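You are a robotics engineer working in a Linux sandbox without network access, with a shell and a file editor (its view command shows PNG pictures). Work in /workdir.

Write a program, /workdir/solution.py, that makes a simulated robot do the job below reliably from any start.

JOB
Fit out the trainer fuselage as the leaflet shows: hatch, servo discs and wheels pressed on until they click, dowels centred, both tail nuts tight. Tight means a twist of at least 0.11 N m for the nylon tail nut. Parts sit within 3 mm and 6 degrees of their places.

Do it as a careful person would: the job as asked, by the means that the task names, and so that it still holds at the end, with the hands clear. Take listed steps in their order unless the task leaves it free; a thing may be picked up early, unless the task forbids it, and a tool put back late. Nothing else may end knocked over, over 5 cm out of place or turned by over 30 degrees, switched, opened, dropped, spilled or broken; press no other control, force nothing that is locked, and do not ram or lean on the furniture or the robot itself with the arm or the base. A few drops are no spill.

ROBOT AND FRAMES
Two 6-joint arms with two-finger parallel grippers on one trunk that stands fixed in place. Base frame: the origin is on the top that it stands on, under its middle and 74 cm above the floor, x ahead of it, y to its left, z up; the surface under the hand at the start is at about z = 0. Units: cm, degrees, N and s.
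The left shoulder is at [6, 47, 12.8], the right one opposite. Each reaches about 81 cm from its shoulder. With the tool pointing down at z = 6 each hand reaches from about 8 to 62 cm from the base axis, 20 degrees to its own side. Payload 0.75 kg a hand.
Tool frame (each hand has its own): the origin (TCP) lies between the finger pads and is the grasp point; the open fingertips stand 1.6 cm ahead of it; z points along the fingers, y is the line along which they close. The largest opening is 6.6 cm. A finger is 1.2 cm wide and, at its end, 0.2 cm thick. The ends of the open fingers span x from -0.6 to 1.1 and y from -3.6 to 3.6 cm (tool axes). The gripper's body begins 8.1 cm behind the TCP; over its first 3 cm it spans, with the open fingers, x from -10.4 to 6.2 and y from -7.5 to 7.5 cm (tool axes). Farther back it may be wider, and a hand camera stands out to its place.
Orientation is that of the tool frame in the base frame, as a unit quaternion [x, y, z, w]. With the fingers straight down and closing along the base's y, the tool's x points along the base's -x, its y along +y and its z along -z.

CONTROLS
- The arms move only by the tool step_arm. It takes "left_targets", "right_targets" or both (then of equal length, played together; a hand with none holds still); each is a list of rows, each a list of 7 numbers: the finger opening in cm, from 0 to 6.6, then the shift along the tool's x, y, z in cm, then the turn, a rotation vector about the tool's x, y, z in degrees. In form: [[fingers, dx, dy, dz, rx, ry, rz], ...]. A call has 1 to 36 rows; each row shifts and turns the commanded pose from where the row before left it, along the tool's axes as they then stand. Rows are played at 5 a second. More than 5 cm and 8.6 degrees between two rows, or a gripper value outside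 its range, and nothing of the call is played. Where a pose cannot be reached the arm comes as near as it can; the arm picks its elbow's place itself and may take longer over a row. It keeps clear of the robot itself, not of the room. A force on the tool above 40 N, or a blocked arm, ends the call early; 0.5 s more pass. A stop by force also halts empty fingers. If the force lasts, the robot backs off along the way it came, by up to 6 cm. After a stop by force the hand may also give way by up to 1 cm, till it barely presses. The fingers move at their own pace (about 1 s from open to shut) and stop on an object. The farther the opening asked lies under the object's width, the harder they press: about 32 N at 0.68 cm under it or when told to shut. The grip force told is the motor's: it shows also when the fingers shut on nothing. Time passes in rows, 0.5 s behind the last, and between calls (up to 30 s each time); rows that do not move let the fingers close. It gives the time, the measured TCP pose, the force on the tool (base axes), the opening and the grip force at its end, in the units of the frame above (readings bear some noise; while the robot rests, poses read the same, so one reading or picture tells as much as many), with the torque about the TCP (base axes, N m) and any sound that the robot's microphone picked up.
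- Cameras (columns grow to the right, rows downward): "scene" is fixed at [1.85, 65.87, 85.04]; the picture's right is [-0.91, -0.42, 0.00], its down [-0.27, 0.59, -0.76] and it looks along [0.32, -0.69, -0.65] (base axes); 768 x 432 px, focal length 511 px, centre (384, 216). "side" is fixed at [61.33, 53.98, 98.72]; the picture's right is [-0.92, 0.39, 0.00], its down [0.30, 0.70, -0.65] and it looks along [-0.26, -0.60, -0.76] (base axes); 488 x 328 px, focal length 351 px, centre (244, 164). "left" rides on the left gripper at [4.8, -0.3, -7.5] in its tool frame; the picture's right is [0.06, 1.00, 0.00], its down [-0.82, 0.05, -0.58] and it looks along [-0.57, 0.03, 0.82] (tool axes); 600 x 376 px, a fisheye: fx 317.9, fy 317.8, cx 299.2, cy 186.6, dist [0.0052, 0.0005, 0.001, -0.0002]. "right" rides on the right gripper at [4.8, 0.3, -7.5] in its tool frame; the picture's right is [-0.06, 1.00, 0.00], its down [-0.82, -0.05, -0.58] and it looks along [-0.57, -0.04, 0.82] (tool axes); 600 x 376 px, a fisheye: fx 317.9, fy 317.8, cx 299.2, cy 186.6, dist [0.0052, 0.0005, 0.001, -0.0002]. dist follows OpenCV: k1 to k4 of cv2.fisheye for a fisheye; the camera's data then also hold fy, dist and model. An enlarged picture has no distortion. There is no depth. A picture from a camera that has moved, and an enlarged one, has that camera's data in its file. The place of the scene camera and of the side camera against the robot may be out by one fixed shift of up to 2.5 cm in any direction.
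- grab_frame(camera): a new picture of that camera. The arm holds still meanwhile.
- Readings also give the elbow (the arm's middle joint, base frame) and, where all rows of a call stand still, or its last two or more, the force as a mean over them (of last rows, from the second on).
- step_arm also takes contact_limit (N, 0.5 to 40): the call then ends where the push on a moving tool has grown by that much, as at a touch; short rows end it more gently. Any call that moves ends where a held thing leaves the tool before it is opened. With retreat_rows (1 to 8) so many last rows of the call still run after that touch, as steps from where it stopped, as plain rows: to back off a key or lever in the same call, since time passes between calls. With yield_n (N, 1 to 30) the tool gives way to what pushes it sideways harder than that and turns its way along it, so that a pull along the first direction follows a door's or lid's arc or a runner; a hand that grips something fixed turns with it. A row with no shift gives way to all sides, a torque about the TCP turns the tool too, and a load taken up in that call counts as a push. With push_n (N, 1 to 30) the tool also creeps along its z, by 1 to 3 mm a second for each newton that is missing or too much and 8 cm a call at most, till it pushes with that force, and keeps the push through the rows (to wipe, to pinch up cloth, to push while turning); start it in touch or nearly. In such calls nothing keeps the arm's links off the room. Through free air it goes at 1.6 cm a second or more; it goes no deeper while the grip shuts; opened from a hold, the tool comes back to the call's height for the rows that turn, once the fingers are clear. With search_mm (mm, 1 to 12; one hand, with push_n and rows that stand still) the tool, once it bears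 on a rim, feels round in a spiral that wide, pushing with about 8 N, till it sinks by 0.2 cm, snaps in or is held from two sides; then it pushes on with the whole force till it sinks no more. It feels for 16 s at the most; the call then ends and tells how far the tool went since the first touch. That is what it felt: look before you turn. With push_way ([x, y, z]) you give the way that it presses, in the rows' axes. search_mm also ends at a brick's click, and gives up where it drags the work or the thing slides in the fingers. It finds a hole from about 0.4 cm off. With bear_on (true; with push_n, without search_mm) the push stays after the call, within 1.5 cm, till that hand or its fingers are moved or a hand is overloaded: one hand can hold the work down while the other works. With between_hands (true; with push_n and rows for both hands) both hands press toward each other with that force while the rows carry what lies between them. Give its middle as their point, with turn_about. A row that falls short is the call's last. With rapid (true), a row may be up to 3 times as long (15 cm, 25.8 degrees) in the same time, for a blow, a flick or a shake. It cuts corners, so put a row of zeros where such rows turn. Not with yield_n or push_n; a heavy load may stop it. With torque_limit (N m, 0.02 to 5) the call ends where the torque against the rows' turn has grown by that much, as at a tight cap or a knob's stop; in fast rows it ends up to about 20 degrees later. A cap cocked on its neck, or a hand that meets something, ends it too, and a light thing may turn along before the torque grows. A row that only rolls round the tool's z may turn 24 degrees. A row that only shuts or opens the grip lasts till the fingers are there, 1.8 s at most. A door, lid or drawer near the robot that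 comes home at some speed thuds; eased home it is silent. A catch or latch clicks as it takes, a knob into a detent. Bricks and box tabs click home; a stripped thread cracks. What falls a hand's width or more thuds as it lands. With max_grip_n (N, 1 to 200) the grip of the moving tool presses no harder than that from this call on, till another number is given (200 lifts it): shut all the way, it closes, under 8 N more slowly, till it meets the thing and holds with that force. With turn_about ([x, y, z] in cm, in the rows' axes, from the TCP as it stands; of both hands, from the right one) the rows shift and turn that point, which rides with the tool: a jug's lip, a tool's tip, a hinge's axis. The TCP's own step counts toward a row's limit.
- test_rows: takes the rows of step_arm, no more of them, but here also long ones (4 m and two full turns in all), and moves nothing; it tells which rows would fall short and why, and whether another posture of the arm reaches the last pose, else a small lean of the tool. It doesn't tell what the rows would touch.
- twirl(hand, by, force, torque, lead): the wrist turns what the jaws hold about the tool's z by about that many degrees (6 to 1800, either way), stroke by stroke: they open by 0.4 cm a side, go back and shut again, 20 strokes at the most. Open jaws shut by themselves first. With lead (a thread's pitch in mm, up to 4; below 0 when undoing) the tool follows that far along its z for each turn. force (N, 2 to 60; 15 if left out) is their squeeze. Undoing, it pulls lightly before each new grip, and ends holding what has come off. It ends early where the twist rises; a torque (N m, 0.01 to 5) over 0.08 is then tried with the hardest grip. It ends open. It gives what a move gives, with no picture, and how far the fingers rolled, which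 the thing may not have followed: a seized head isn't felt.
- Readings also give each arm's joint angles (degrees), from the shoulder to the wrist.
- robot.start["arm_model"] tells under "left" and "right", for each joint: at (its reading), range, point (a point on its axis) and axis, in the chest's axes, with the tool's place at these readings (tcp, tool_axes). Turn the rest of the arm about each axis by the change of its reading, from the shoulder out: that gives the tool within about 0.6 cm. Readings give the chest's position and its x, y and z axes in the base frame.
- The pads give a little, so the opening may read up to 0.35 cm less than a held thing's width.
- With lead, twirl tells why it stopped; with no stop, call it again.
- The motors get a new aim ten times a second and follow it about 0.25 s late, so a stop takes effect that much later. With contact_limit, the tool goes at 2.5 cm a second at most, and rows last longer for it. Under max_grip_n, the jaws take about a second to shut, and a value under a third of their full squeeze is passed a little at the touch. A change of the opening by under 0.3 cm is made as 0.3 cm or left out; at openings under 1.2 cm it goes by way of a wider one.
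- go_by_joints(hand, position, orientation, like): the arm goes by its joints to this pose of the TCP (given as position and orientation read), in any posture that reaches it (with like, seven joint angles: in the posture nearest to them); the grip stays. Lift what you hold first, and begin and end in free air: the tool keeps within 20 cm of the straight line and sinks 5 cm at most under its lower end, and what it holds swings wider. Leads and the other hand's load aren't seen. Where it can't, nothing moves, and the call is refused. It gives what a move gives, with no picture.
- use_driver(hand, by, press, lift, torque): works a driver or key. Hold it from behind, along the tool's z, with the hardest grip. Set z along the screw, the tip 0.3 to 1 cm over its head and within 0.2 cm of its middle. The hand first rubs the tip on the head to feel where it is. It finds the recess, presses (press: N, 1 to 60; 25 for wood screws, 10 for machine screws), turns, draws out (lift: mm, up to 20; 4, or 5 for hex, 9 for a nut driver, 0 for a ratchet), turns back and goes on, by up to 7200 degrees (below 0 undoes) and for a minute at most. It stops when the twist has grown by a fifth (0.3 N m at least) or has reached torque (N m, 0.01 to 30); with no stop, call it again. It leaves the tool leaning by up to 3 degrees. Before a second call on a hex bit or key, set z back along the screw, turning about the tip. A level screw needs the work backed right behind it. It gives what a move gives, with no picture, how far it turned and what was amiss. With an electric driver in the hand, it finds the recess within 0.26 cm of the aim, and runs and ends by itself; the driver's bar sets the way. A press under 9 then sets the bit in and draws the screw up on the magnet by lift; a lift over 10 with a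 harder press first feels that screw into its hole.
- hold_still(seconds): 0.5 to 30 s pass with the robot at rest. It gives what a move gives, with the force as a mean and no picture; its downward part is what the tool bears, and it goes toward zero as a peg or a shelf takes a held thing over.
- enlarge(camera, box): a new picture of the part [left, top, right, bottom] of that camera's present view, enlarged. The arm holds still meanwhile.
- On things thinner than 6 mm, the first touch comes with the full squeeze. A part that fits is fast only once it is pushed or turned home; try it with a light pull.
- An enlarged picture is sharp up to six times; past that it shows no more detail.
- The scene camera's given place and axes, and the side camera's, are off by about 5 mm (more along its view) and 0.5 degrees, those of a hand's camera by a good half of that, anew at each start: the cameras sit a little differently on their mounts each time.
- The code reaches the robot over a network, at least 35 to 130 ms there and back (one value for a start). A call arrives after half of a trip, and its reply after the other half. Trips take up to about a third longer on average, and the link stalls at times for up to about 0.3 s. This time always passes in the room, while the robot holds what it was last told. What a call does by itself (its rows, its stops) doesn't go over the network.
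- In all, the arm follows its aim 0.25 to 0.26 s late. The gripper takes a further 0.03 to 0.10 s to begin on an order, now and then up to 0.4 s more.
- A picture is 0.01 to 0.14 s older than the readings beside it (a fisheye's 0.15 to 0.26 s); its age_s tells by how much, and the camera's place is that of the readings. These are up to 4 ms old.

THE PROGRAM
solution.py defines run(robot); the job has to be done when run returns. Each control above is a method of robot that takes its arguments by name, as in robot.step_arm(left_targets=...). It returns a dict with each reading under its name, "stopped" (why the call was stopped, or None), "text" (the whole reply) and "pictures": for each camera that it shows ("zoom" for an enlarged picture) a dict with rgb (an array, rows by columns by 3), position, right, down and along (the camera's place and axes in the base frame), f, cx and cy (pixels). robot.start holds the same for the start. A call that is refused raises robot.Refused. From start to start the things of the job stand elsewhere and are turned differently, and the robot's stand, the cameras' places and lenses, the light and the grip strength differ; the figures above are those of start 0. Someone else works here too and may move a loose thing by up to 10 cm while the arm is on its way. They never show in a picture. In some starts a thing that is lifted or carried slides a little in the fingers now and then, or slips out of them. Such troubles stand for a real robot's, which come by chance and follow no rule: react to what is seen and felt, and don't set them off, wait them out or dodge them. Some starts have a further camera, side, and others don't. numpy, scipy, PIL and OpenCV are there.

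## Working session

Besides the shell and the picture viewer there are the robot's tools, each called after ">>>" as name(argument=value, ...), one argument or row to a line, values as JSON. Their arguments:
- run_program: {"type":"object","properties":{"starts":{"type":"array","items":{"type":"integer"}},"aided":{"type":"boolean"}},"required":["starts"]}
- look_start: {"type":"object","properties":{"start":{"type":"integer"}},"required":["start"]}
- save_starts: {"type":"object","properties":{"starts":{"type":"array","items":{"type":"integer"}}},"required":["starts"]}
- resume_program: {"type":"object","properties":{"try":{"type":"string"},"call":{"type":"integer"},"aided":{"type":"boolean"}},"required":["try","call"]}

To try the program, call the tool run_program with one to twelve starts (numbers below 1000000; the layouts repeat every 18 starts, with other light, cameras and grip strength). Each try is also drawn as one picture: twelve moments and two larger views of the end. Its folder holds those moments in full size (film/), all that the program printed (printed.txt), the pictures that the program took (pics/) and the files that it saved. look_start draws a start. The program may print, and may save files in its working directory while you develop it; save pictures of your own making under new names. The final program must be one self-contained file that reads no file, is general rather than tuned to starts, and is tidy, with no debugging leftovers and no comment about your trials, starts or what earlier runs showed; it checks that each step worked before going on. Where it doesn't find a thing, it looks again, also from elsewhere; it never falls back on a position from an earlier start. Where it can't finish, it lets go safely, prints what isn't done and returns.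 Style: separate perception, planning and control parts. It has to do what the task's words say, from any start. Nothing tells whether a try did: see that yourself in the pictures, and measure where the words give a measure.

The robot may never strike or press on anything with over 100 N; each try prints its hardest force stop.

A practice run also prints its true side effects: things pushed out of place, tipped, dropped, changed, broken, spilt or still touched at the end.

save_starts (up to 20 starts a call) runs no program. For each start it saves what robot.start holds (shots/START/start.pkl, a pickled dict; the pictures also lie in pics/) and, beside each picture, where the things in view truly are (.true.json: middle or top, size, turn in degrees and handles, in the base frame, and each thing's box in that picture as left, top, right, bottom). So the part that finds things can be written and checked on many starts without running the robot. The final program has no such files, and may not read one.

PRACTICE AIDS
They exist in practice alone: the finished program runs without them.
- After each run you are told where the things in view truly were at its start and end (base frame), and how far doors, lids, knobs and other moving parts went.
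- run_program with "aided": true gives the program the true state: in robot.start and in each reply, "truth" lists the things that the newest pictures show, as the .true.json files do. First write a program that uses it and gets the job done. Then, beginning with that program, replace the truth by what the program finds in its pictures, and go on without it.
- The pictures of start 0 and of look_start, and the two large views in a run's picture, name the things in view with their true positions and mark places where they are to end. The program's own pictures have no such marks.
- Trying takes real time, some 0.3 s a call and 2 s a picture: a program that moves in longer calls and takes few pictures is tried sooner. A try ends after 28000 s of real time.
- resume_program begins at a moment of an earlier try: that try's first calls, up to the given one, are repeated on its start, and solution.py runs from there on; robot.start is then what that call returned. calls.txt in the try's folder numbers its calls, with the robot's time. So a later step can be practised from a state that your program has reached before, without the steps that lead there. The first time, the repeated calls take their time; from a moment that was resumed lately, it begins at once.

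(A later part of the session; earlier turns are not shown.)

```bash
cd /workdir && cat src/30_shapes.py src/32_parts.py src/40_fit.py
```

```text
# The fuselage's frame: origin on the table under the firewall, x towards the nose, y to the aircraft's left.
RIM, TRAY, BAY_FLOOR, TAIL_SEAT = 13.0, 11.4, 8.2, 13.2
POCKETS = ((-16.0, 1.55, 2.65), (-21.0, 1.45, 2.3), (-25.5, 1.05, 2.05), (-29.9, 1.05, 2.05), (-34.3, 1.05, 2.05))
DOWEL_HOLES, DOWEL_HEIGHT = (-13.4, -37.6), 12.1
STUD_X, STUD_Y, STUD_TOP = -55.35, 3.3, 15.43
AXLE_X, AXLE_Z, COLLAR_Y, AXLE_END = -9.5, 4.0, 8.8, 11.0
END_WALL, BACK_WALL, TAPE_LINE = -76.5, -30.5, 26.0


def fuselage_shape():
    tray = dict(z=(TRAY - 0.5, TRAY), colour="brown", faces=[(UP, "ply")])
    solids = [box(x, 7.2, (6, RIM), "ply") for x in ((-0.5, 0), (-12.5, -12), (-39, -38.5))]
    front = -12.5
    for x, half_length, half_width in POCKETS:
        solids.append(box((x + half_length, front), 7.2, **tray))
        front = x - half_length
        solids += [box((front, x + half_length), (side * half_width, side * 3.6), **tray) for side in (1, -1)]
    solids += [
        box((-38.5, front), 7.2, **tray),
        box((-23.5, -12.5), 7.2, (6, 9.9), "foam", traced=False),
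        box((-38.5, -23.5), 7.2, (6, 6.4), "foam", traced=False),
        box((-12, -0.5), 7.2, (6, BAY_FLOOR), "ply"),
        box((-2.5, -2.0), 4.3, (BAY_FLOOR, 8.9), "black"),
        box((-11.7, -11.2), 4.3, (BAY_FLOOR, 8.9), "black"),
        Solid([(x, side * y, z) for x, y, heights in ((-39, 4, (6, RIM)), (-59.3, 0.9, (11, 12.92)))
               for side in (1, -1) for z in heights], "red"),
        box((STUD_X - 3, STUD_X + 3), 9.04, (12.92, TAIL_SEAT), "ply"),
        box((-45.5, -1.5), 10.95, (0, 0.8), "brown"),
        rod(1.4, "z", (2.2, 0), (9, 14.4), "steel", sides=12, traced=False),
        box((0, 5.7), 3.6, (8, 11), "steel", traced=False),
        turned([(1.8, 5.7), (1.7, 6.85), (1.2, 8), (0.1, 9.2)], "x", (0, 10), "red", sides=16),
        prism([(y, edge * z) for y, z in ((-10.5, 0.1), (-7, 0.9), (7, 0.9), (10.5, 0.1)) for edge in (1, -1)], "x", 0.7, "black",
              traced=False).moved(shift(6.33, 0, 10) @ spin("x", -17)),
    ]
    for x in (-4.0, -32.5):
        solids.append(box((x - 0.75, x + 0.75), 8.0, (0.8, 6), "brown"))
        solids += [box((x - 0.75, x + 0.75), (side * 4.02, side * 5.19), (0.8, 8.48), "brown") for side in (1, -1)]
    for side in (1, -1):
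        outward = np.array([0, side, 0])
        leg = (AXLE_X - 1.1, AXLE_X + 1.1)
        solids += [
            box((-39, 0), (side * 3.6, side * 4.01), (6, RIM), "ply", faces=[(outward, "white"), (-outward, "lining")]),
            box((-39, 0), (side * 4.0, side * 4.015), (8.72, 10.62), "red"),
            box((-39, 0), (side * 4.0, side * 4.015), (7.88, 8.32), "navy"),
            box((-5.23, -2.0), (side * 2.12, side * 2.63), (BAY_FLOOR, 8.9), "black"),
            box((-11.7, -8.46), (side * 2.12, side * 2.63), (BAY_FLOOR, 8.9), "black"),
            turned([(0.2, TAIL_SEAT), (0.2, STUD_TOP - 0.15), (0.11, STUD_TOP)], "z", (STUD_X, side * STUD_Y), "steel", sides=12),
            prism([(side * 3.5, 6.08), (side * 8.5, 5.11), (side * 8.5, 4.8), (side * 3.5, 5.77)], "x", leg, "steel"),
            box(leg, (side * 8.2, side * 8.5), (2.99, 5.11), "steel"),
            rod(0.47, "y", (AXLE_X, AXLE_Z), (side * 8.5, side * COLLAR_Y), "steel", sides=16),
            turned([(0.19, side * COLLAR_Y), (0.19, side * (AXLE_END - 0.15)), (0.11, side * AXLE_END)], "y", (AXLE_X, AXLE_Z),
                   "steel", sides=12),
        ]
        solids += [rod(0.35, "y", (x, DOWEL_HEIGHT), (side * 3.595, side * 4.015), "hole") for x in DOWEL_HOLES]
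    return solids


def bench_shape():
    """The table, the walls, the leaflets on their shelves and the other kit beyond the tape."""
    leaflet = [(-13.75, 10.65), (-26.2, 38.3), (BACK_WALL, 38.3), (BACK_WALL, 10.65)]
    return [
        box((-90, 90), (-50, 70), (-9, 0), "mat"), box((-99, END_WALL), (-50, 90), (0, 120), "lining"),
        box((-90, 90), (-50, BACK_WALL), (0, 120), "lining"), prism(leaflet, "x", (-58.5, -16.5), "white"),
        box((-59.1, -15.85), (BACK_WALL, -13.3), (9.3, 10.65), "ply"), prism(leaflet, "x", (35, 80), "white"),
        *[box((x - 0.6, x + 0.6), (BACK_WALL, -15.1), (0, 9.3), "ply") for x in (-57.5, -17.5)],
        box((35, 80), (BACK_WALL, -13.3), (0, 10.65), "ply"), box((TAPE_LINE + 2.5, 80), (-14, 22), (0, 4), "beech"),
        box((34, 80), (-14, 22), (0, 9), "black")]


class Kind:
    """A sort of thing. Its frame lies under its middle, x forward; it looks the same after `period` degrees about z.
    `mark` is the colour by which it is first noticed; `stand` is what it is laid out on, at the height `raised`;
    `fallen` are the other ways in which it can lie on the table."""

    def __init__(self, name, solids, mark, period=360, stand=(), raised=0.0, fallen=()):
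        self.name, self.solids, self.mark, self.period = name, solids, COLOUR_NAMES.index(mark), period
        self.stand, self.rests = stand, [shift(z=raised), *fallen]
        self.points = np.vstack([solid.points for solid in solids])
        self.centre = (self.points.min(0) + self.points.max(0)) / 2
        self.radius = np.linalg.norm(self.points - self.centre, axis=1).max()
        self.marked_area = max(ConvexHull(solid.points[:, :2]).volume for solid in solids if solid.colour == mark)


def mirrored(outline):
    return [(x, side * y) for x, y in outline for side in (1, -1)]


def bore(radius, centre, top):
    return rod(radius, "z", centre, (top - 0.1, top + 0.004), "hole", sides=16)


SHAFT_Y, SHAFT_TOP, FLANGE = 1.0, 4.2, 2.62
WHEEL_RADIUS, WHEEL_HALF_WIDTH, DOWEL_HALF_LENGTH, FIN_THICKNESS, RIB_Y = 2.697, 0.845, 5.8, 0.6, 6.8
TYRE = [(radius, side * y) for radius, y in ((WHEEL_RADIUS, 0), (2.61, 0.46), (2.34, 0.76), (2.07, WHEEL_HALF_WIDTH)) for side in (1, -1)]

FUSELAGE = Kind("fuselage", fuselage_shape(), "red")
TANK = Kind("tank", [
    box(8.6, 4, (0, 3.8), "cream", 0.6), rod(0.87, "x", (0, 2.38), (4.3, 4.8), "black"),
    prism([(2.41, 0), (1.01, 0.8), (1.01, -0.8)], "z", (3.7, 3.804), "red"),
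    *[rod(0.16, "x", (y, 2.35), (4.3, 5.6), "brass", sides=8) for y in (0.4, -0.4)]], "cream")
HATCH = Kind("hatch", [
    box(12.4, 8, (0.48, 0.96), "red", 0.18), box(3.4, 1.6, (0.7, 2.2), "white", 0.26),
    box(10.8, 6.9, (0, 0.48), "ply", traced=False)], "red", 180)
PACK = Kind("battery pack", [box(3, 5.2, (0, 2.8), "yellow", 0.37)], "yellow", 180)
RECEIVER = Kind("receiver", [box(2.8, 4.5, (0, 1.8), "slate", 0.18), box(2.2, 3.8, (1.7, 1.82), "white")], "white", 180)
SERVO = Kind("servo", [
    box(2, 4, (0, 3.6), "blue", 0.15), box(1.9, 5.4, (FLANGE, 2.83), "blue"), rod(0.8, "z", (0, SHAFT_Y), (3.5, 3.8), "blue"),
    turned([(0.26, 3.8), (0.26, 4.12), (0.2, SHAFT_TOP)], "z", (0, SHAFT_Y), "brass", sides=12)], "blue")
DISC = Kind("servo disc", [
    turned([(1.16, 0.38), (1.2, 0.42), (1.2, 0.8), (1.16, 0.84)], "z", (0, 0), "white", sides=32),
    rod(0.6, "z", (0, 0), (0, 0.38), "white"), turned([(0.3, 0.84), (0.24, 0.92)], "z", (0, 0), "steel", sides=16)], "white", 0)
DOWEL = Kind("dowel", [
    turned([(0.21, -DOWEL_HALF_LENGTH), (0.29, -5.68), (0.29, 5.68), (0.21, DOWEL_HALF_LENGTH)], "y", (0, 0), "beech", sides=12)],
    "beech", 180, [box(2, (side * 3, side * 4.1), (-1.9, -0.1), "rack") for side in (1, -1)] + [box(3.3, 8.2, (-1.9, -1.6), "rack")],
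    1.9, [shift(z=0.3)])
TAILPLANE = Kind("tailplane", [
    prism(mirrored([(4.0, 0), (1.8, 12), (0.6, 13), (-2.8, 13), (-3.6, 12.2)]), "z", (0, 0.6), "white"),
    *[box((-3.5, 1.7), (side * 8.6, side * 11.4), (0.5, 0.604), "red") for side in (1, -1)],
    *[bore(0.26, (0, side * STUD_Y), 0.6) for side in (1, -1)]], "white", 360,
    [box(7, (side * RIB_Y - 0.5, side * RIB_Y + 0.5), (-1.8, 0), "rack") for side in (1, -1)] + [box(7, 14, (-1.8, -1.5), "rack")],
    1.8, [shift()])
FIN = Kind("fin", [
    box(4, 9, (0, 0.4), "brown", faces=[(UP, "ply")]),
    prism([(4.0, 0.4), (-0.2, 10.4), (-1.2, 11.2), (-3.6, 11.2), (-4.4, 10), (-3.8, 0.4)], "y", FIN_THICKNESS, "red"),
    box((-3.9, 0.5), FIN_THICKNESS + 0.01, (6.72, 8.18), "white"),
    *[bore(0.26, (0, side * STUD_Y), 0.4) for side in (1, -1)]], "red")
NUT = Kind("tail nut", [rod(0.9, "z", (0, 0), (0, 1.1), "black"), bore(0.24, (0, 0), 1.1)], "black", 0)
WHEEL = Kind("wheel", [
    turned(TYRE, "y", (0, 0), "black", sides=36), rod(1.43, "y", (0, 0), 1.7, "lining"), rod(0.25, "y", (0, 0), 1.71, "hole", sides=12)],
    "black", 180, [box(4.2, 2.9, (-3.07, -2.15), "rack"), box(8.6, 3.7, (-3.07, -2.75), "rack")], 3.07)


PADS = shift(0.3, 0, 1.2)


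def finger_shape(opening):
    """Both fingers in the tool's frame."""
    root = [(-1.93, 0.49, -3.2), (1.73, 0.28, -3.2), (-2.1, 2.3, -3.2), (1.78, 2.36, -3.2)]
    tip = [(x, y, 1.6) for x in (-0.14, 0.87) for y in (-0.016, 0.15)]
    bulge = [(-2.57, 0.67, -5), (-2.57, 2.7, -5), (2.62, 0.8, -4.45), (2.62, 2.63, -4.45), (2.8, 0.8, -5.2), (2.8, 2.7, -5.2)]
    bulge += [(x, y, -8) for x in (-2, 2) for y in (0.45, 2.7)]
    return [Solid([(x, side * (y + opening / 2), z) for x, y, z in points], "black")
            for side in (1, -1) for points in (root + tip, root + bulge)]


def gripper_shape():
    """The gripper behind the fingers: rail, camera and its stalk, motor, the block on its back, and the wrist."""
    rail = prism([(-1.9, -8), (1.9, -8), (-3, -10.4), (2.8, -10.4)], "y", 15, "black")
    extents = [((2.8, 6.2), 2.8, (-10.4, -7.9)), ((-4, 1.5), 3.6, (-17, -10)), ((-10.6, -4), 4.8, (-14, -9.7)), (8, 8, (-24, -14))]
    return [rail] + [box(*extent, "black") for extent in extents]

# ======================================================================================================
# PERCEPTION: fitting the outline of a shape to pictures
# ======================================================================================================
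class Picture:
    """A distortion-free picture with its lens data and the camera's pose as it is read."""

    def __init__(self, data):
        self.rgb, self.f, self.centre = data["rgb"], float(data["f"]), np.array([data["cx"], data["cy"]]) - 0.5
        self.size = np.array(self.rgb.shape[1::-1])
        axes = Rotation.from_matrix(np.array([data["right"], data["down"], data["along"]]).T).as_matrix()
        self.camera = pose(data["position"], axes)
        self.levels = {}

    def project(self, points):
        return points[..., :2] / np.maximum(points[..., 2:], 1e-3) * self.f + self.centre

    def rays(self, pixels):
        return np.concatenate([(pixels - self.centre) / self.f, np.ones(pixels.shape[:-1] + (1,))], axis=-1)

    def contains(self, pixels, margin=0):
        return np.all((pixels >= margin) & (pixels <= self.size - 1 - margin), axis=-1)

    def read(self, pixels, blur):
        """Colours at these pixels (rows x columns x 2) of the picture blurred by that much."""
        if blur not in self.levels:
            self.levels[blur] = cv2.GaussianBlur(self.rgb.astype(np.float32), (0, 0), blur)
        return cv2.remap(self.levels[blur], pixels.astype(np.float32), None, cv2.INTER_LINEAR, borderMode=cv2.BORDER_REPLICATE)


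def tone(log_colours):
    """Log colours as brightness and two hue values, the hue weighted as the more dependable."""
    return log_colours @ np.array([[0.33, 0.9, 0.5], [0.34, -0.9, 0.5], [0.33, 0.0, -1.0]], np.float32)


class Outline:
    """Points on the visible edges of solids (given in the camera's frame), with the change of colour due at each."""

    def __init__(self, picture, solids, count, scale=1.0):
        ends, source = [np.zeros((0, 2, 3))], [np.zeros((0, 3), int)]
        for index, solid in enumerate(solids):
            if solid.traced:
                facing = (solid.planes[:, 3] > 0)[solid.sides]
                pairs = solid.ends[(facing[:, 0] != facing[:, 1]) | (solid.sharp & facing[:, 0])]
                ends.append(solid.points[pairs])
                source.append(np.c_[np.full(len(pairs), index), pairs])
        ends, source = np.concatenate(ends), np.concatenate(source)
        low, high = self.clipped(picture, ends)
        along = ends[:, 1] - ends[:, 0]
        first, last = ends[:, 0] + low[:, None] * along, ends[:, 0] + high[:, None] * along
        chord = picture.project(last) - picture.project(first)
        length = np.linalg.norm(chord, axis=1) * (high > low)
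        total = np.r_[0, np.cumsum(length)]
        marks = np.arange(1.0, total[-1], max(2.5 * scale, total[-1] / (3 * count)))
        edge = np.searchsorted(total, marks) - 1
        share = (marks - total[edge]) / length[edge]
        share = share * first[edge, 2] / (share * first[edge, 2] + (1 - share) * last[edge, 2])
        share = low[edge] + share * (high - low)[edge]
        points = ends[edge, 0] + share[:, None] * along[edge]
        pixels, normals = picture.project(points), unit(chord[edge] @ [[0, 1], [-1, 0]])
        rays = picture.rays(np.concatenate([pixels, pixels + 1.2 * scale * normals, pixels - 1.2 * scale * normals]))
        depth, paint, face = (np.array(np.split(a, 3)) for a in cast(solids, rays))
        depth = np.minimum(depth, 1e3)
        gap = np.abs(np.sum(face[1] * (rays[2 * len(points):] * depth[2][:, None] - points), axis=1))
        crease = (np.sum(face[1] * face[2], axis=1) < 0.7) | (gap > 0.3)
        visible = (depth[0] > points[:, 2] - 0.04) & (depth[1:].min(0) > points[:, 2] - 0.5)
        keep = visible & ((paint[1] != paint[2]) | crease)
        change = tone(LOG_COLOURS[paint[1]] - LOG_COLOURS[paint[2]]) * [0.6, 1, 1]
        contrast = np.linalg.norm(change, axis=1)
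        self.known = ((contrast > 0.12) & ~CHANGEABLE[paint[1]] & ~CHANGEABLE[paint[2]])[keep]
        self.weight = np.where(self.known, np.clip(0.5 + contrast[keep], 0, 1), 0.45)
        self.change, self.source, self.share = unit(change)[keep], source[edge][keep], share[keep]
        self.picture, self.points, self.pixels, self.normals = picture, points[keep], pixels[keep], normals[keep]

    @staticmethod
    def clipped(picture, ends):
        """The stretch of each edge that lies in the picture."""
        (left, top, _), (right, bottom, _) = picture.rays(np.array([[3.0, 3.0], picture.size - 4.0]))
        inside = ends @ np.array([[1, 0, -left], [-1, 0, right], [0, 1, -top], [0, -1, bottom]]).T
        slope = inside[:, 1] - inside[:, 0]
        slope[slope == 0] = 1e-12
        crossing = -inside[:, 0] / slope
        return np.where(slope > 0, crossing, 0).max(1).clip(0, 1), np.where(slope < 0, crossing, 1).min(1).clip(0, 1)

    def gradient(self):
        """Pixels that each point moves across its edge, per centimetre along the camera's axes."""
        flat = self.normals * self.picture.f / self.points[:, 2:]
        return np.c_[flat, -np.sum(flat * self.points[:, :2], axis=1) / self.points[:, 2]]

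    def jacobian(self):
        gradient = self.gradient()
        return np.c_[gradient, np.cross(self.points, gradient)]

    def response(self, reach, scale):
        """How much the picture looks like the due edge at whole steps of `scale` pixels to either side."""
        steps = np.arange(-reach - 1, reach + 2) * scale
        pixels = self.pixels[:, None] + steps[:, None] * self.normals[:, None]
        tangent = (self.normals @ [[0, 1], [-1, 0]])[:, None] * scale
        colours = sum(self.picture.read(pixels + side * tangent, 0.7 * scale) for side in (-1, 0, 1)) / 3
        rise = tone((colours[:, 2:] - colours[:, :-2]) / (colours[:, 1:-1].mean(2, keepdims=True) + 20))
        plain = tone(colours[:, 2:] - colours[:, :-2])
        signed = np.einsum("ijk,ik->ij", rise, self.change)
        size = np.linalg.norm(rise, axis=2)
        strength = np.where(self.known[:, None], np.maximum(signed, 0.12 * size), size)
        sharpness = np.linalg.norm(plain, axis=2)
        return strength / (strength + 0.07) * self.picture.contains(pixels[:, 1:-1], 1), sharpness


class Evidence:
    """The edges found across an outline's points: for each point, the best few offsets and their scores."""

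    def __init__(self, outline, reach, scale):
        score, sharpness = outline.response(reach, scale)
        middle, before, after = sharpness[:, 1:-1], sharpness[:, :-2], sharpness[:, 2:]
        peaks = np.where((middle >= before) & (middle > after), score[:, 1:-1], 0)
        peaks = np.clip((peaks - 0.15) / 0.7, 0, 1)
        order = np.argsort(-peaks, axis=1)[:, :8]
        take = lambda values: np.take_along_axis(values, order, 1)
        vertex = 0.5 * (take(before) - take(after)) / np.minimum(take(before + after - 2 * middle), -1e-6)
        self.offsets = (order + 1 - reach + vertex.clip(-0.5, 0.5)) * scale
        self.scores = take(peaks)

    def match(self, predicted, width):
        """For each point the edge that goes best with the predicted offset, and how well."""
        merit = self.scores * np.exp(-0.5 * ((self.offsets - predicted[:, None]) / width[:, None]) ** 2)
        best, rows = merit.argmax(1), np.arange(len(merit))
        return self.offsets[rows, best], merit[rows, best]


class Fit:
    """A pose in the camera's frame, its covariance, and the share of the outline that the pictures bear out."""

    def __init__(self, found, covariance, quality=0.0, count=0, surprise=0.0):
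        self.pose, self.covariance, self.quality, self.count, self.surprise = found, covariance, quality, count, surprise

    def spread(self, point):
        """Deviation of the place of a point of the shape, in centimetres."""
        return np.sqrt(np.trace(carried(self.covariance, shift(*-apply(self.pose, point)))[:3, :3]))


def search(design, evidence, weight, scale):
    """Promising starts, in units of the prior's deviations, from a grid over its most telling directions."""
    _, sizes, axes = np.linalg.svd(design, full_matrices=False)
    sizes = sizes / np.sqrt(len(design))
    step = 1.5 * scale
    while np.prod(2 * np.floor(2.8 * sizes / step) + 1) > 6000:
        step *= 1.15
    ticks = [np.arange(-n, n + 1) * step / max(size, 1e-9) for size in sizes for n in [int(2.8 * size / step)]]
    grid = np.array(list(itertools.product(*ticks))) @ axes
    grid = grid[np.sum(grid ** 2, axis=1) < 13]
    some = np.arange(0, len(design), 1 + len(design) // 300)
    reach = int(np.abs(evidence.offsets).max() / scale) + 3
    offsets = np.arange(-reach, reach + 1) * scale
    field = (evidence.scores[some, :, None] * np.exp(-0.5 * ((evidence.offsets[some, :, None] - offsets) / step) ** 2)).max(1)
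    cells = np.rint(grid @ design[some].T / scale).astype(int).clip(-reach, reach) + reach
    merit = field[np.arange(len(some)), cells] @ weight[some] / weight[some].sum() - 0.003 * np.sum(grid ** 2, axis=1)
    starts = []
    for index in np.argsort(-merit)[:200]:
        if len(starts) < 6 and all(np.sqrt(np.mean((design @ (grid[index] - s)) ** 2)) > 2 * step for s in starts):
            starts.append(grid[index])
    return starts, step


def settle(design, evidence, weight, start, prior_offset, widths, noise):
    """Robust least squares from a start; gives the step, its information matrix and each point's merit."""
    step = start
    for width in widths:
        offsets, merit = evidence.match(design @ step, width * np.ones(len(design)))
        share = weight * merit / noise ** 2
        information = design.T @ (design * share[:, None]) + np.eye(len(step))
        step = np.linalg.solve(information, design.T @ (share * offsets) - prior_offset)
    return step, information, evidence.match(design @ step, widths[-1] * np.ones(len(design)))[1]


def fit(pictures, solids, guess, covariance, others=(), count=450):
    """Fits solids to pictures taken from one place. `guess` is their pose in the camera's frame, `covariance` that of
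    a twist in that frame, and `others` are solids in that frame which may hide them or lie behind them."""
    values, vectors = np.linalg.eigh(covariance)
    root = vectors * np.sqrt(np.maximum(values, 1e-14))
    others = placed(others, np.eye(4), traced=False)
    found, state, left, result = guess, np.zeros(6), np.eye(6), Fit(guess, covariance)
    calm = 0
    for _ in range(9):
        scene = placed(solids, found) + others
        outlines = [o for o in (Outline(p, scene, count) for p in pictures) if len(o.points)]
        if sum(len(o.points) for o in outlines) < 15:
            return Fit(guess, covariance)
        design = np.vstack([o.jacobian() for o in outlines]) @ root
        motion = np.sqrt(np.mean(np.sum((design @ left) ** 2, axis=1)))
        scale = 1 if motion < 6 else 2 if motion < 20 else 3 if motion < 40 else 5
        reach = int(np.clip(3.2 * motion / scale + 4, 5, 60))
        parts = [Evidence(o, reach, scale) for o in outlines]
        evidence, weight = parts[0], np.concatenate([o.weight for o in outlines])
        evidence.offsets, evidence.scores = np.vstack([e.offsets for e in parts]), np.vstack([e.scores for e in parts])
        noise = 0.35 * scale * np.sqrt(max(1.0, len(design) / 40))
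        starts, width = search(design @ left, evidence, weight, scale) if motion > 2 else ([np.zeros(6)], 1.5)
        widths = np.geomspace(1.3 * width, 0.9 * scale, 7)
        trials = [settle(design, evidence, weight, left @ start, state, widths, noise) for start in starts]
        step, information, merit = max(trials, key=lambda t: t[2] @ weight / weight.sum() - 0.004 * np.sum((state + t[0]) ** 2))
        state = state + step
        found = twist_pose(root @ step) @ found
        moved = np.sqrt(np.mean((design @ step) ** 2))
        result = Fit(found, root @ np.linalg.inv(information) @ root.T, merit @ weight / weight.sum(), len(design), np.linalg.norm(state))
        calm = calm + 1 if scale == 1 and moved < 1.0 else 0
        if calm >= 2 or (calm and moved < 0.25):
            break
        left = left * min(0.6, max(0.3 * moved, 0.7 * scale) / max(motion, 1e-6))
    return result
```

```bash
cd /workdir && cat src/44_calibration.py src/46_scene.py src/50_room.py
```

```text
# ======================================================================================================
# PERCEPTION: where the hands truly are. From here on, poses are in the fuselage's frame.
# ======================================================================================================
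SIDES = ("left", "right")


def read_pose(readings, side):
    return pose(readings[side + "_position"], Rotation.from_quat(readings[side + "_orientation"]).as_matrix())


def twist_spread(centimetres, degrees):
    return np.r_[[centimetres] * 3, [np.radians(degrees)] * 3]


class Calibration:
    """A Kalman filter over the fuselage's x, y and heading and, for each arm, its joint offsets, its camera's mount,
    its footing, and a remainder that holds only near the posture in which it was seen."""
    OFFSETS, MOUNT, FOOTING, REMAINDER = np.arange(24).reshape(4, 6)
    ARM_SPREAD = np.r_[0.8, 0.4, 0.4, 2.5, 2.5, 2.5, twist_spread(0.3, 0.3), twist_spread(0.1, 0.12), twist_spread(0.06, 0.13)]

    def __init__(self, start):
        self.arms = {side: Kinematics(start, side) for side in SIDES}
        self.drawn_mounts = {side: inverse(read_pose(start, side)) @ Picture(start["pictures"][side]).camera for side in SIDES}
        self.first = {"left": 3, "right": 27}
        self.postures = {side: np.zeros(6) for side in SIDES}
        self.state = np.r_[42.0, 12.0, 90.0, np.zeros(48)]
        self.covariance = np.diag(np.r_[1.5, 1.5, 2, self.ARM_SPREAD, self.ARM_SPREAD] ** 2)

    @property
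    def fuselage(self):
        """Its pose in the robot's base frame."""
        return shift(*self.state[:2]) @ spin("z", self.state[2])

    def move_fuselage(self, change):
        found = self.fuselage @ change
        self.state[:3] = *found[:2, 3], heading(found)

    def value(self, side, part):
        return self.state[self.first[side] + part]

    def mount(self, side):
        return twist_pose(self.value(side, self.MOUNT)) @ self.drawn_mounts[side]

    def base(self, side):
        shoulder = pose(self.arms[side].shoulder)
        return inverse(self.fuselage) @ shoulder @ twist_pose(self.value(side, self.FOOTING)) @ inverse(shoulder)

    def links(self, side, joints):
        """The true frames of the joints and, last, of the tool, at these joint readings."""
        frames = self.base(side) @ np.array(self.arms[side].frames(joints + self.value(side, self.OFFSETS)))
        frames[-1] = frames[-1] @ twist_pose(self.value(side, self.REMAINDER))
        return frames

    def tool(self, side, joints):
        return self.links(side, joints)[-1]

    def joints(self, side, tools):
        """The joint readings at which the tool truly has these poses."""
        bare = inverse(self.base(side)) @ tools @ inverse(twist_pose(self.value(side, self.REMAINDER)))
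        return self.arms[side].solve(bare) - self.value(side, self.OFFSETS)

    def arrive(self, side, joints):
        """Lets the remainder fade with the way that the arm has gone."""
        kept = np.exp(-np.linalg.norm(joints - self.postures[side]) / 60)
        slots, self.postures[side] = self.first[side] + self.REMAINDER, joints
        self.state[slots] *= kept
        self.covariance[slots] *= kept
        self.covariance[:, slots] *= kept
        self.covariance[slots, slots] += (1 - kept ** 2) * self.ARM_SPREAD[self.REMAINDER] ** 2

    def scene_effect(self, side, joints):
        """How a change of the state moves the fuselage and the table in the camera's frame."""
        arm, tool = self.arms[side], self.fuselage @ self.tool(side, joints)
        effect = np.zeros((6, len(self.state)))
        effect[:, :3] = adjoint(pose(self.fuselage[:3, 3]))[:, [0, 1, 5]] * [1, 1, np.radians(1)]
        effect[:, self.first[side]:][:, :24] = -np.c_[
            arm.twists(joints + self.value(side, self.OFFSETS)), adjoint(tool), adjoint(pose(arm.shoulder)), adjoint(tool)]
        return adjoint(inverse(tool @ self.mount(side))) @ effect

    def finger_effect(self, side):
        effect = np.zeros((6, len(self.state)))
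        effect[:, self.first[side] + self.MOUNT] = -adjoint(inverse(self.mount(side)))
        return effect

    def spread(self, effect):
        return effect @ self.covariance @ effect.T

    def learn(self, effect, guess, prior, found):
        """Takes in a fit that began from this guess and covariance."""
        gain = self.covariance @ effect.T @ np.linalg.inv(prior)
        self.state = self.state + gain @ pose_twist(found.pose @ inverse(guess))
        self.covariance = self.covariance + gain @ (found.covariance - prior) @ gain.T
        self.covariance += np.diag(np.r_[0, 0, 0, 0.01 * self.ARM_SPREAD, 0.01 * self.ARM_SPREAD] ** 2)


# ======================================================================================================
# PERCEPTION: the things on the bench, and what one picture tells about them
# ======================================================================================================
KIT = {TANK: 1, HATCH: 1, PACK: 1, RECEIVER: 1, SERVO: 3, DISC: 3, DOWEL: 2, TAILPLANE: 1, FIN: 1, NUT: 2, WHEEL: 2}
BENCH = [solid.prepare() for solid in bench_shape()]
OVERHEAD = [solid for solid in FUSELAGE.solids if solid.points[:, 2].min() > 2.5]


class Thing:
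    def __init__(self, kind, where, merit=1.0):
        self.kind, self.pose, self.merit = kind, where, merit

    @property
    def centre(self):
        return apply(self.pose, self.kind.centre)

    @property
    def raised(self):
        return apply(self.pose, self.kind.points)[:, 2].min() > 0.2

    def solids(self):
        return placed(self.kind.solids, self.pose)

    def leeway(self, centimetres, degrees):
        """The covariance of its pose if it may have shifted and turned that much on the table."""
        return doubt([centimetres, centimetres, 0.03], [0.3, 0.3, degrees if self.kind.period else 0.1], pose(self.centre))

    def footprint(self):
        return cv2.convexHull(apply(self.pose, self.kind.points)[:, :2].astype(np.float32))

    def overlaps(self, other):
        if np.linalg.norm(self.centre - other.centre) > self.kind.radius + other.kind.radius:
            return False
        first, second = self.footprint(), other.footprint()
        return cv2.intersectConvexConvex(first, second)[0] > 0.15 * min(cv2.contourArea(first), cv2.contourArea(second))


class Scene:
    def __init__(self):
        self.loose, self.fitted, self.stands, self.traces = [], [], [], []

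    def solids(self, without=None, stands=True):
        things = [thing for thing in self.loose + self.fitted if thing is not without]
        return self.stands * stands + [solid for thing in things for solid in thing.solids()]

    def missing(self, kind):
        return KIT[kind] - sum(thing.kind is kind for thing in self.loose + self.fitted)

    def on_stand(self, thing):
        return any((solid.planes @ [*thing.centre[:2], 0.15, 1]).max() < 0.2 for solid in self.stands)

    def merit(self, thing):
        """Bigger things go first; those that come on stands are likelier to lie raised where there is one."""
        odd = thing.kind.stand and self.stands and self.on_stand(thing) != thing.raised
        return thing.merit * thing.kind.radius ** 0.15 * (0.7 if odd else 1)

    def adopt(self, candidates):
        """Takes the likeliest of these for the things that are missing; each place is explained only once."""
        for thing in sorted(candidates, key=self.merit, reverse=True):
            if self.missing(thing.kind) and not any(thing.overlaps(other) for other in self.loose):
                self.loose.append(thing)
                if thing.raised and not self.on_stand(thing):
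                    self.stands += placed(thing.kind.stand, thing.pose)


class Sight:
    """A picture from a hand's camera."""

    def __init__(self, calibration, side, data, opening):
        self.calibration, self.side, self.picture, self.opening = calibration, side, Picture(data), opening
        self.joints = calibration.arms[side].solve(self.picture.camera @ inverse(calibration.drawn_mounts[side]))
        calibration.arrive(side, self.joints)
        self.carried = []

    @property
    def camera(self):
        return self.calibration.tool(self.side, self.joints) @ self.calibration.mount(self.side)

    def hand(self):
        """The fingers and their load, in the camera's frame."""
        return placed(finger_shape(self.opening) + self.carried, inverse(self.calibration.mount(self.side)))

    def colouring(self, hiding=()):
        return Colouring(self.picture, self.camera, self.hand() + placed(hiding, inverse(self.camera)))

    def shows(self, thing):
        """Whether a thing lies in the picture, hidden neither by the hand nor by the fuselage."""
        points = apply(inverse(self.camera) @ thing.pose, thing.kind.points[::1 + len(thing.kind.points) // 30])
        depth = cast(self.hand() + placed(FUSELAGE.solids, inverse(self.camera)), points)[0]
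        return np.mean(self.picture.contains(self.picture.project(points), 5) & (depth > 0.99)) > 0.9

    def teach(self, effect, solids, guess, noise, others, least):
        prior = self.calibration.spread(effect) + noise
        found = fit([self.picture], solids, guess, prior, others)
        good = found.quality > least and found.count > 60 and found.surprise < 6.5
        if good:
            self.calibration.learn(effect, guess, prior, found)
        return good

    def fix_on_fingers(self):
        guess = inverse(self.calibration.mount(self.side))
        return self.teach(self.calibration.finger_effect(self.side), finger_shape(self.opening), guess, doubt(0.03, 0.1), [], 0.5)

    def fix_on_fuselage(self, others=(), least=0.45):
        effect, guess = self.calibration.scene_effect(self.side, self.joints), inverse(self.camera)
        return self.teach(effect, FUSELAGE.solids, guess, doubt(0.02, 0.06), self.hand() + placed(others, guess), least)

    def measure(self, thing, covariance, others=()):
        """Fits a thing that is not held; `covariance` is that of its pose, in the fuselage's frame."""
        view = inverse(self.camera)
        prior = carried(covariance, view) + self.calibration.spread(self.calibration.scene_effect(self.side, self.joints))
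        found = fit([self.picture], thing.kind.solids, view @ thing.pose, prior,
                    self.hand() + placed(FUSELAGE.solids + list(others), view), 300)
        found.pose, found.covariance = self.camera @ found.pose, carried(found.covariance, self.camera)
        return found

    def measure_held(self, kind, hold, along, about, others):
        """Fits a held thing whose pose in the tool's frame may be off along the pads and about the line between them."""
        mount, covariance = self.calibration.mount(self.side), doubt([along, 0.1, along], [2, about, 2], PADS)
        found = fit([self.picture], kind.solids, inverse(mount) @ hold, carried(covariance, inverse(mount)),
                    self.hand() + placed(FUSELAGE.solids + list(others), inverse(self.camera)))
        found.pose = mount @ found.pose
        return found

    def find_held(self, kind, hold, others):
        """Fits a held thing, allowing for more of a slide and of a swivel the less well it fits."""
        held = self.measure_held(kind, hold, 0.15, 2.5, others)
        for enough, along, about in ((0.85, 0.5, 8), (0.5, 1.0, 20)):
            if held.quality < enough:
                slid = self.measure_held(kind, hold, along, about, others)
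                held = slid if slid.quality > max(held.quality + 0.06, 0.5) else held
        support = lambda found: (found.quality - 0.45) * found.count
        for _ in range(4 if held.quality < 0.62 else 0):
            pitched = [PADS @ spin("y", pitch) @ inverse(PADS) @ held.pose for pitch in (-8, -6, -4, -2, 2, 4, 6, 8)]
            best = max((self.measure_held(kind, guess, 0.1, 1, others) for guess in pitched), key=support)
            if support(best) < max(support(held), 0) + 5:
                break
            held = best
        return held

    def candidates(self, kinds, as_laid_out=False):
        """What may be things of these kinds on the table."""
        colouring, found = self.colouring(OVERHEAD), []
        for kind in kinds:
            for rest in kind.rests[:1] if as_laid_out else kind.rests:
                tried = []
                for score, where in notice(kind, rest, colouring):
                    thing, turn = Thing(kind, where), heading(where @ inverse(rest))
                    if any(np.linalg.norm(thing.centre - at) < 0.8 and abs(wrap(turn - way, kind.period or 1)) < 30 for at, way in tried):
                        continue
                    tried.append((thing.centre, turn))
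                    seen = self.measure(thing, thing.leeway(0.3, 6))
                    if seen.quality > 0.5 and score * seen.quality > 0.3:
                        found.append(Thing(kind, seen.pose, score * seen.quality))
        return found


# ======================================================================================================
# PLANNING: room to move
# ======================================================================================================
def skin(solids, spacing, margin=0.0):
    """Balls (x, y, z, radius) spread over the surface of solids."""
    points = []
    for solid in solids:
        for corners in solid.points[ConvexHull(solid.points).simplices]:
            n = int(1.5 * np.linalg.norm(corners - np.roll(corners, 1, 0), axis=1).max() / spacing) + 1
            points.append(np.array([(i, j, n - i - j) for i in range(n + 1) for j in range(n + 1 - i)]) @ corners / n)
    points = np.vstack(points)
    points = points[np.argsort(-np.linalg.norm(points - points.mean(0), axis=1))]
    points = points[np.unique(np.floor(points / spacing), axis=0, return_index=True)[1]]
    return np.c_[points, np.full(len(points), margin)]


def moved_balls(matrix, balls):
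    return np.c_[apply(matrix, balls[:, :3]), balls[:, 3]]


FINGER_BALLS = np.vstack([skin(finger_shape(0)[:1], 0.55), skin(finger_shape(0)[1:2], 1.2)])
FINGER_BALLS[:, 3] = 0.03 * (1.6 - FINGER_BALLS[:, 2])
BODY_BALLS = skin(gripper_shape(), 1.5, 0.4)
FINE_FINGER_BALLS, FINE_BODY_BALLS = skin(finger_shape(0)[:2], 0.3, 0.06), skin(gripper_shape(), 0.45)


def hand_balls(opening, finger=FINGER_BALLS):
    finger = finger + [0, opening / 2, 0, 0]
    return np.vstack([finger, finger * [1, -1, 1, 1]])


def arm_balls(links):
    """The upper arm and the forearm, from the frames of the joints."""
    shoulder, elbow, wrist = links[[1, 2, 4], :3, 3]
    knuckle = shoulder + links[1, :3, 2] * (links[1, :3, 2] @ (elbow - shoulder))
    housing = [point + side * links[1, :3, 1] for point in (knuckle, elbow) for side in (2, -2)]
    return np.c_[np.vstack([np.linspace(shoulder, knuckle, 7)[3:], housing, np.linspace(elbow, wrist, 8)]), np.full(16, 4.2)]


class Room:
    """Solids to keep clear of."""

    def __init__(self, solids):
        self.solids = [solid.prepare() for solid in solids]
        self.low = np.array([solid.points.min(0) for solid in self.solids])
        self.high = np.array([solid.points.max(0) for solid in self.solids])

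    def gap(self, balls, most):
        """The least distance between balls and solids, as far as it is less than `most`."""
        points, radii = balls[:, :3], balls[:, 3]
        low, high = (points - radii[:, None]).min(0), (points + radii[:, None]).max(0)
        apart = np.linalg.norm(np.maximum(np.maximum(self.low - high, low - self.high), 0), axis=1)
        for index in np.argsort(apart):
            if apart[index] >= max(most, 1e-6):
                break
            beyond = np.maximum(self.low[index] - points, points - self.high[index])
            boxed = np.maximum(beyond, 0)
            boxed = np.sqrt(np.einsum("ij,ij->i", boxed, boxed))
            near = np.nonzero(boxed - radii < max(most, 1e-6))[0]
            if len(near):
                planes = self.solids[index].planes
                distance = (points[near] @ planes[:, :3].T + planes[:, 3]).max(1)
                most = min(most, (np.where(boxed[near] > 0, np.maximum(distance, boxed[near]), distance) - radii[near]).min())
        return most

    def hand_gap(self, tool, opening, most):
        return self.gap(moved_balls(tool, BODY_BALLS), self.gap(moved_balls(tool, hand_balls(opening)), most))
```

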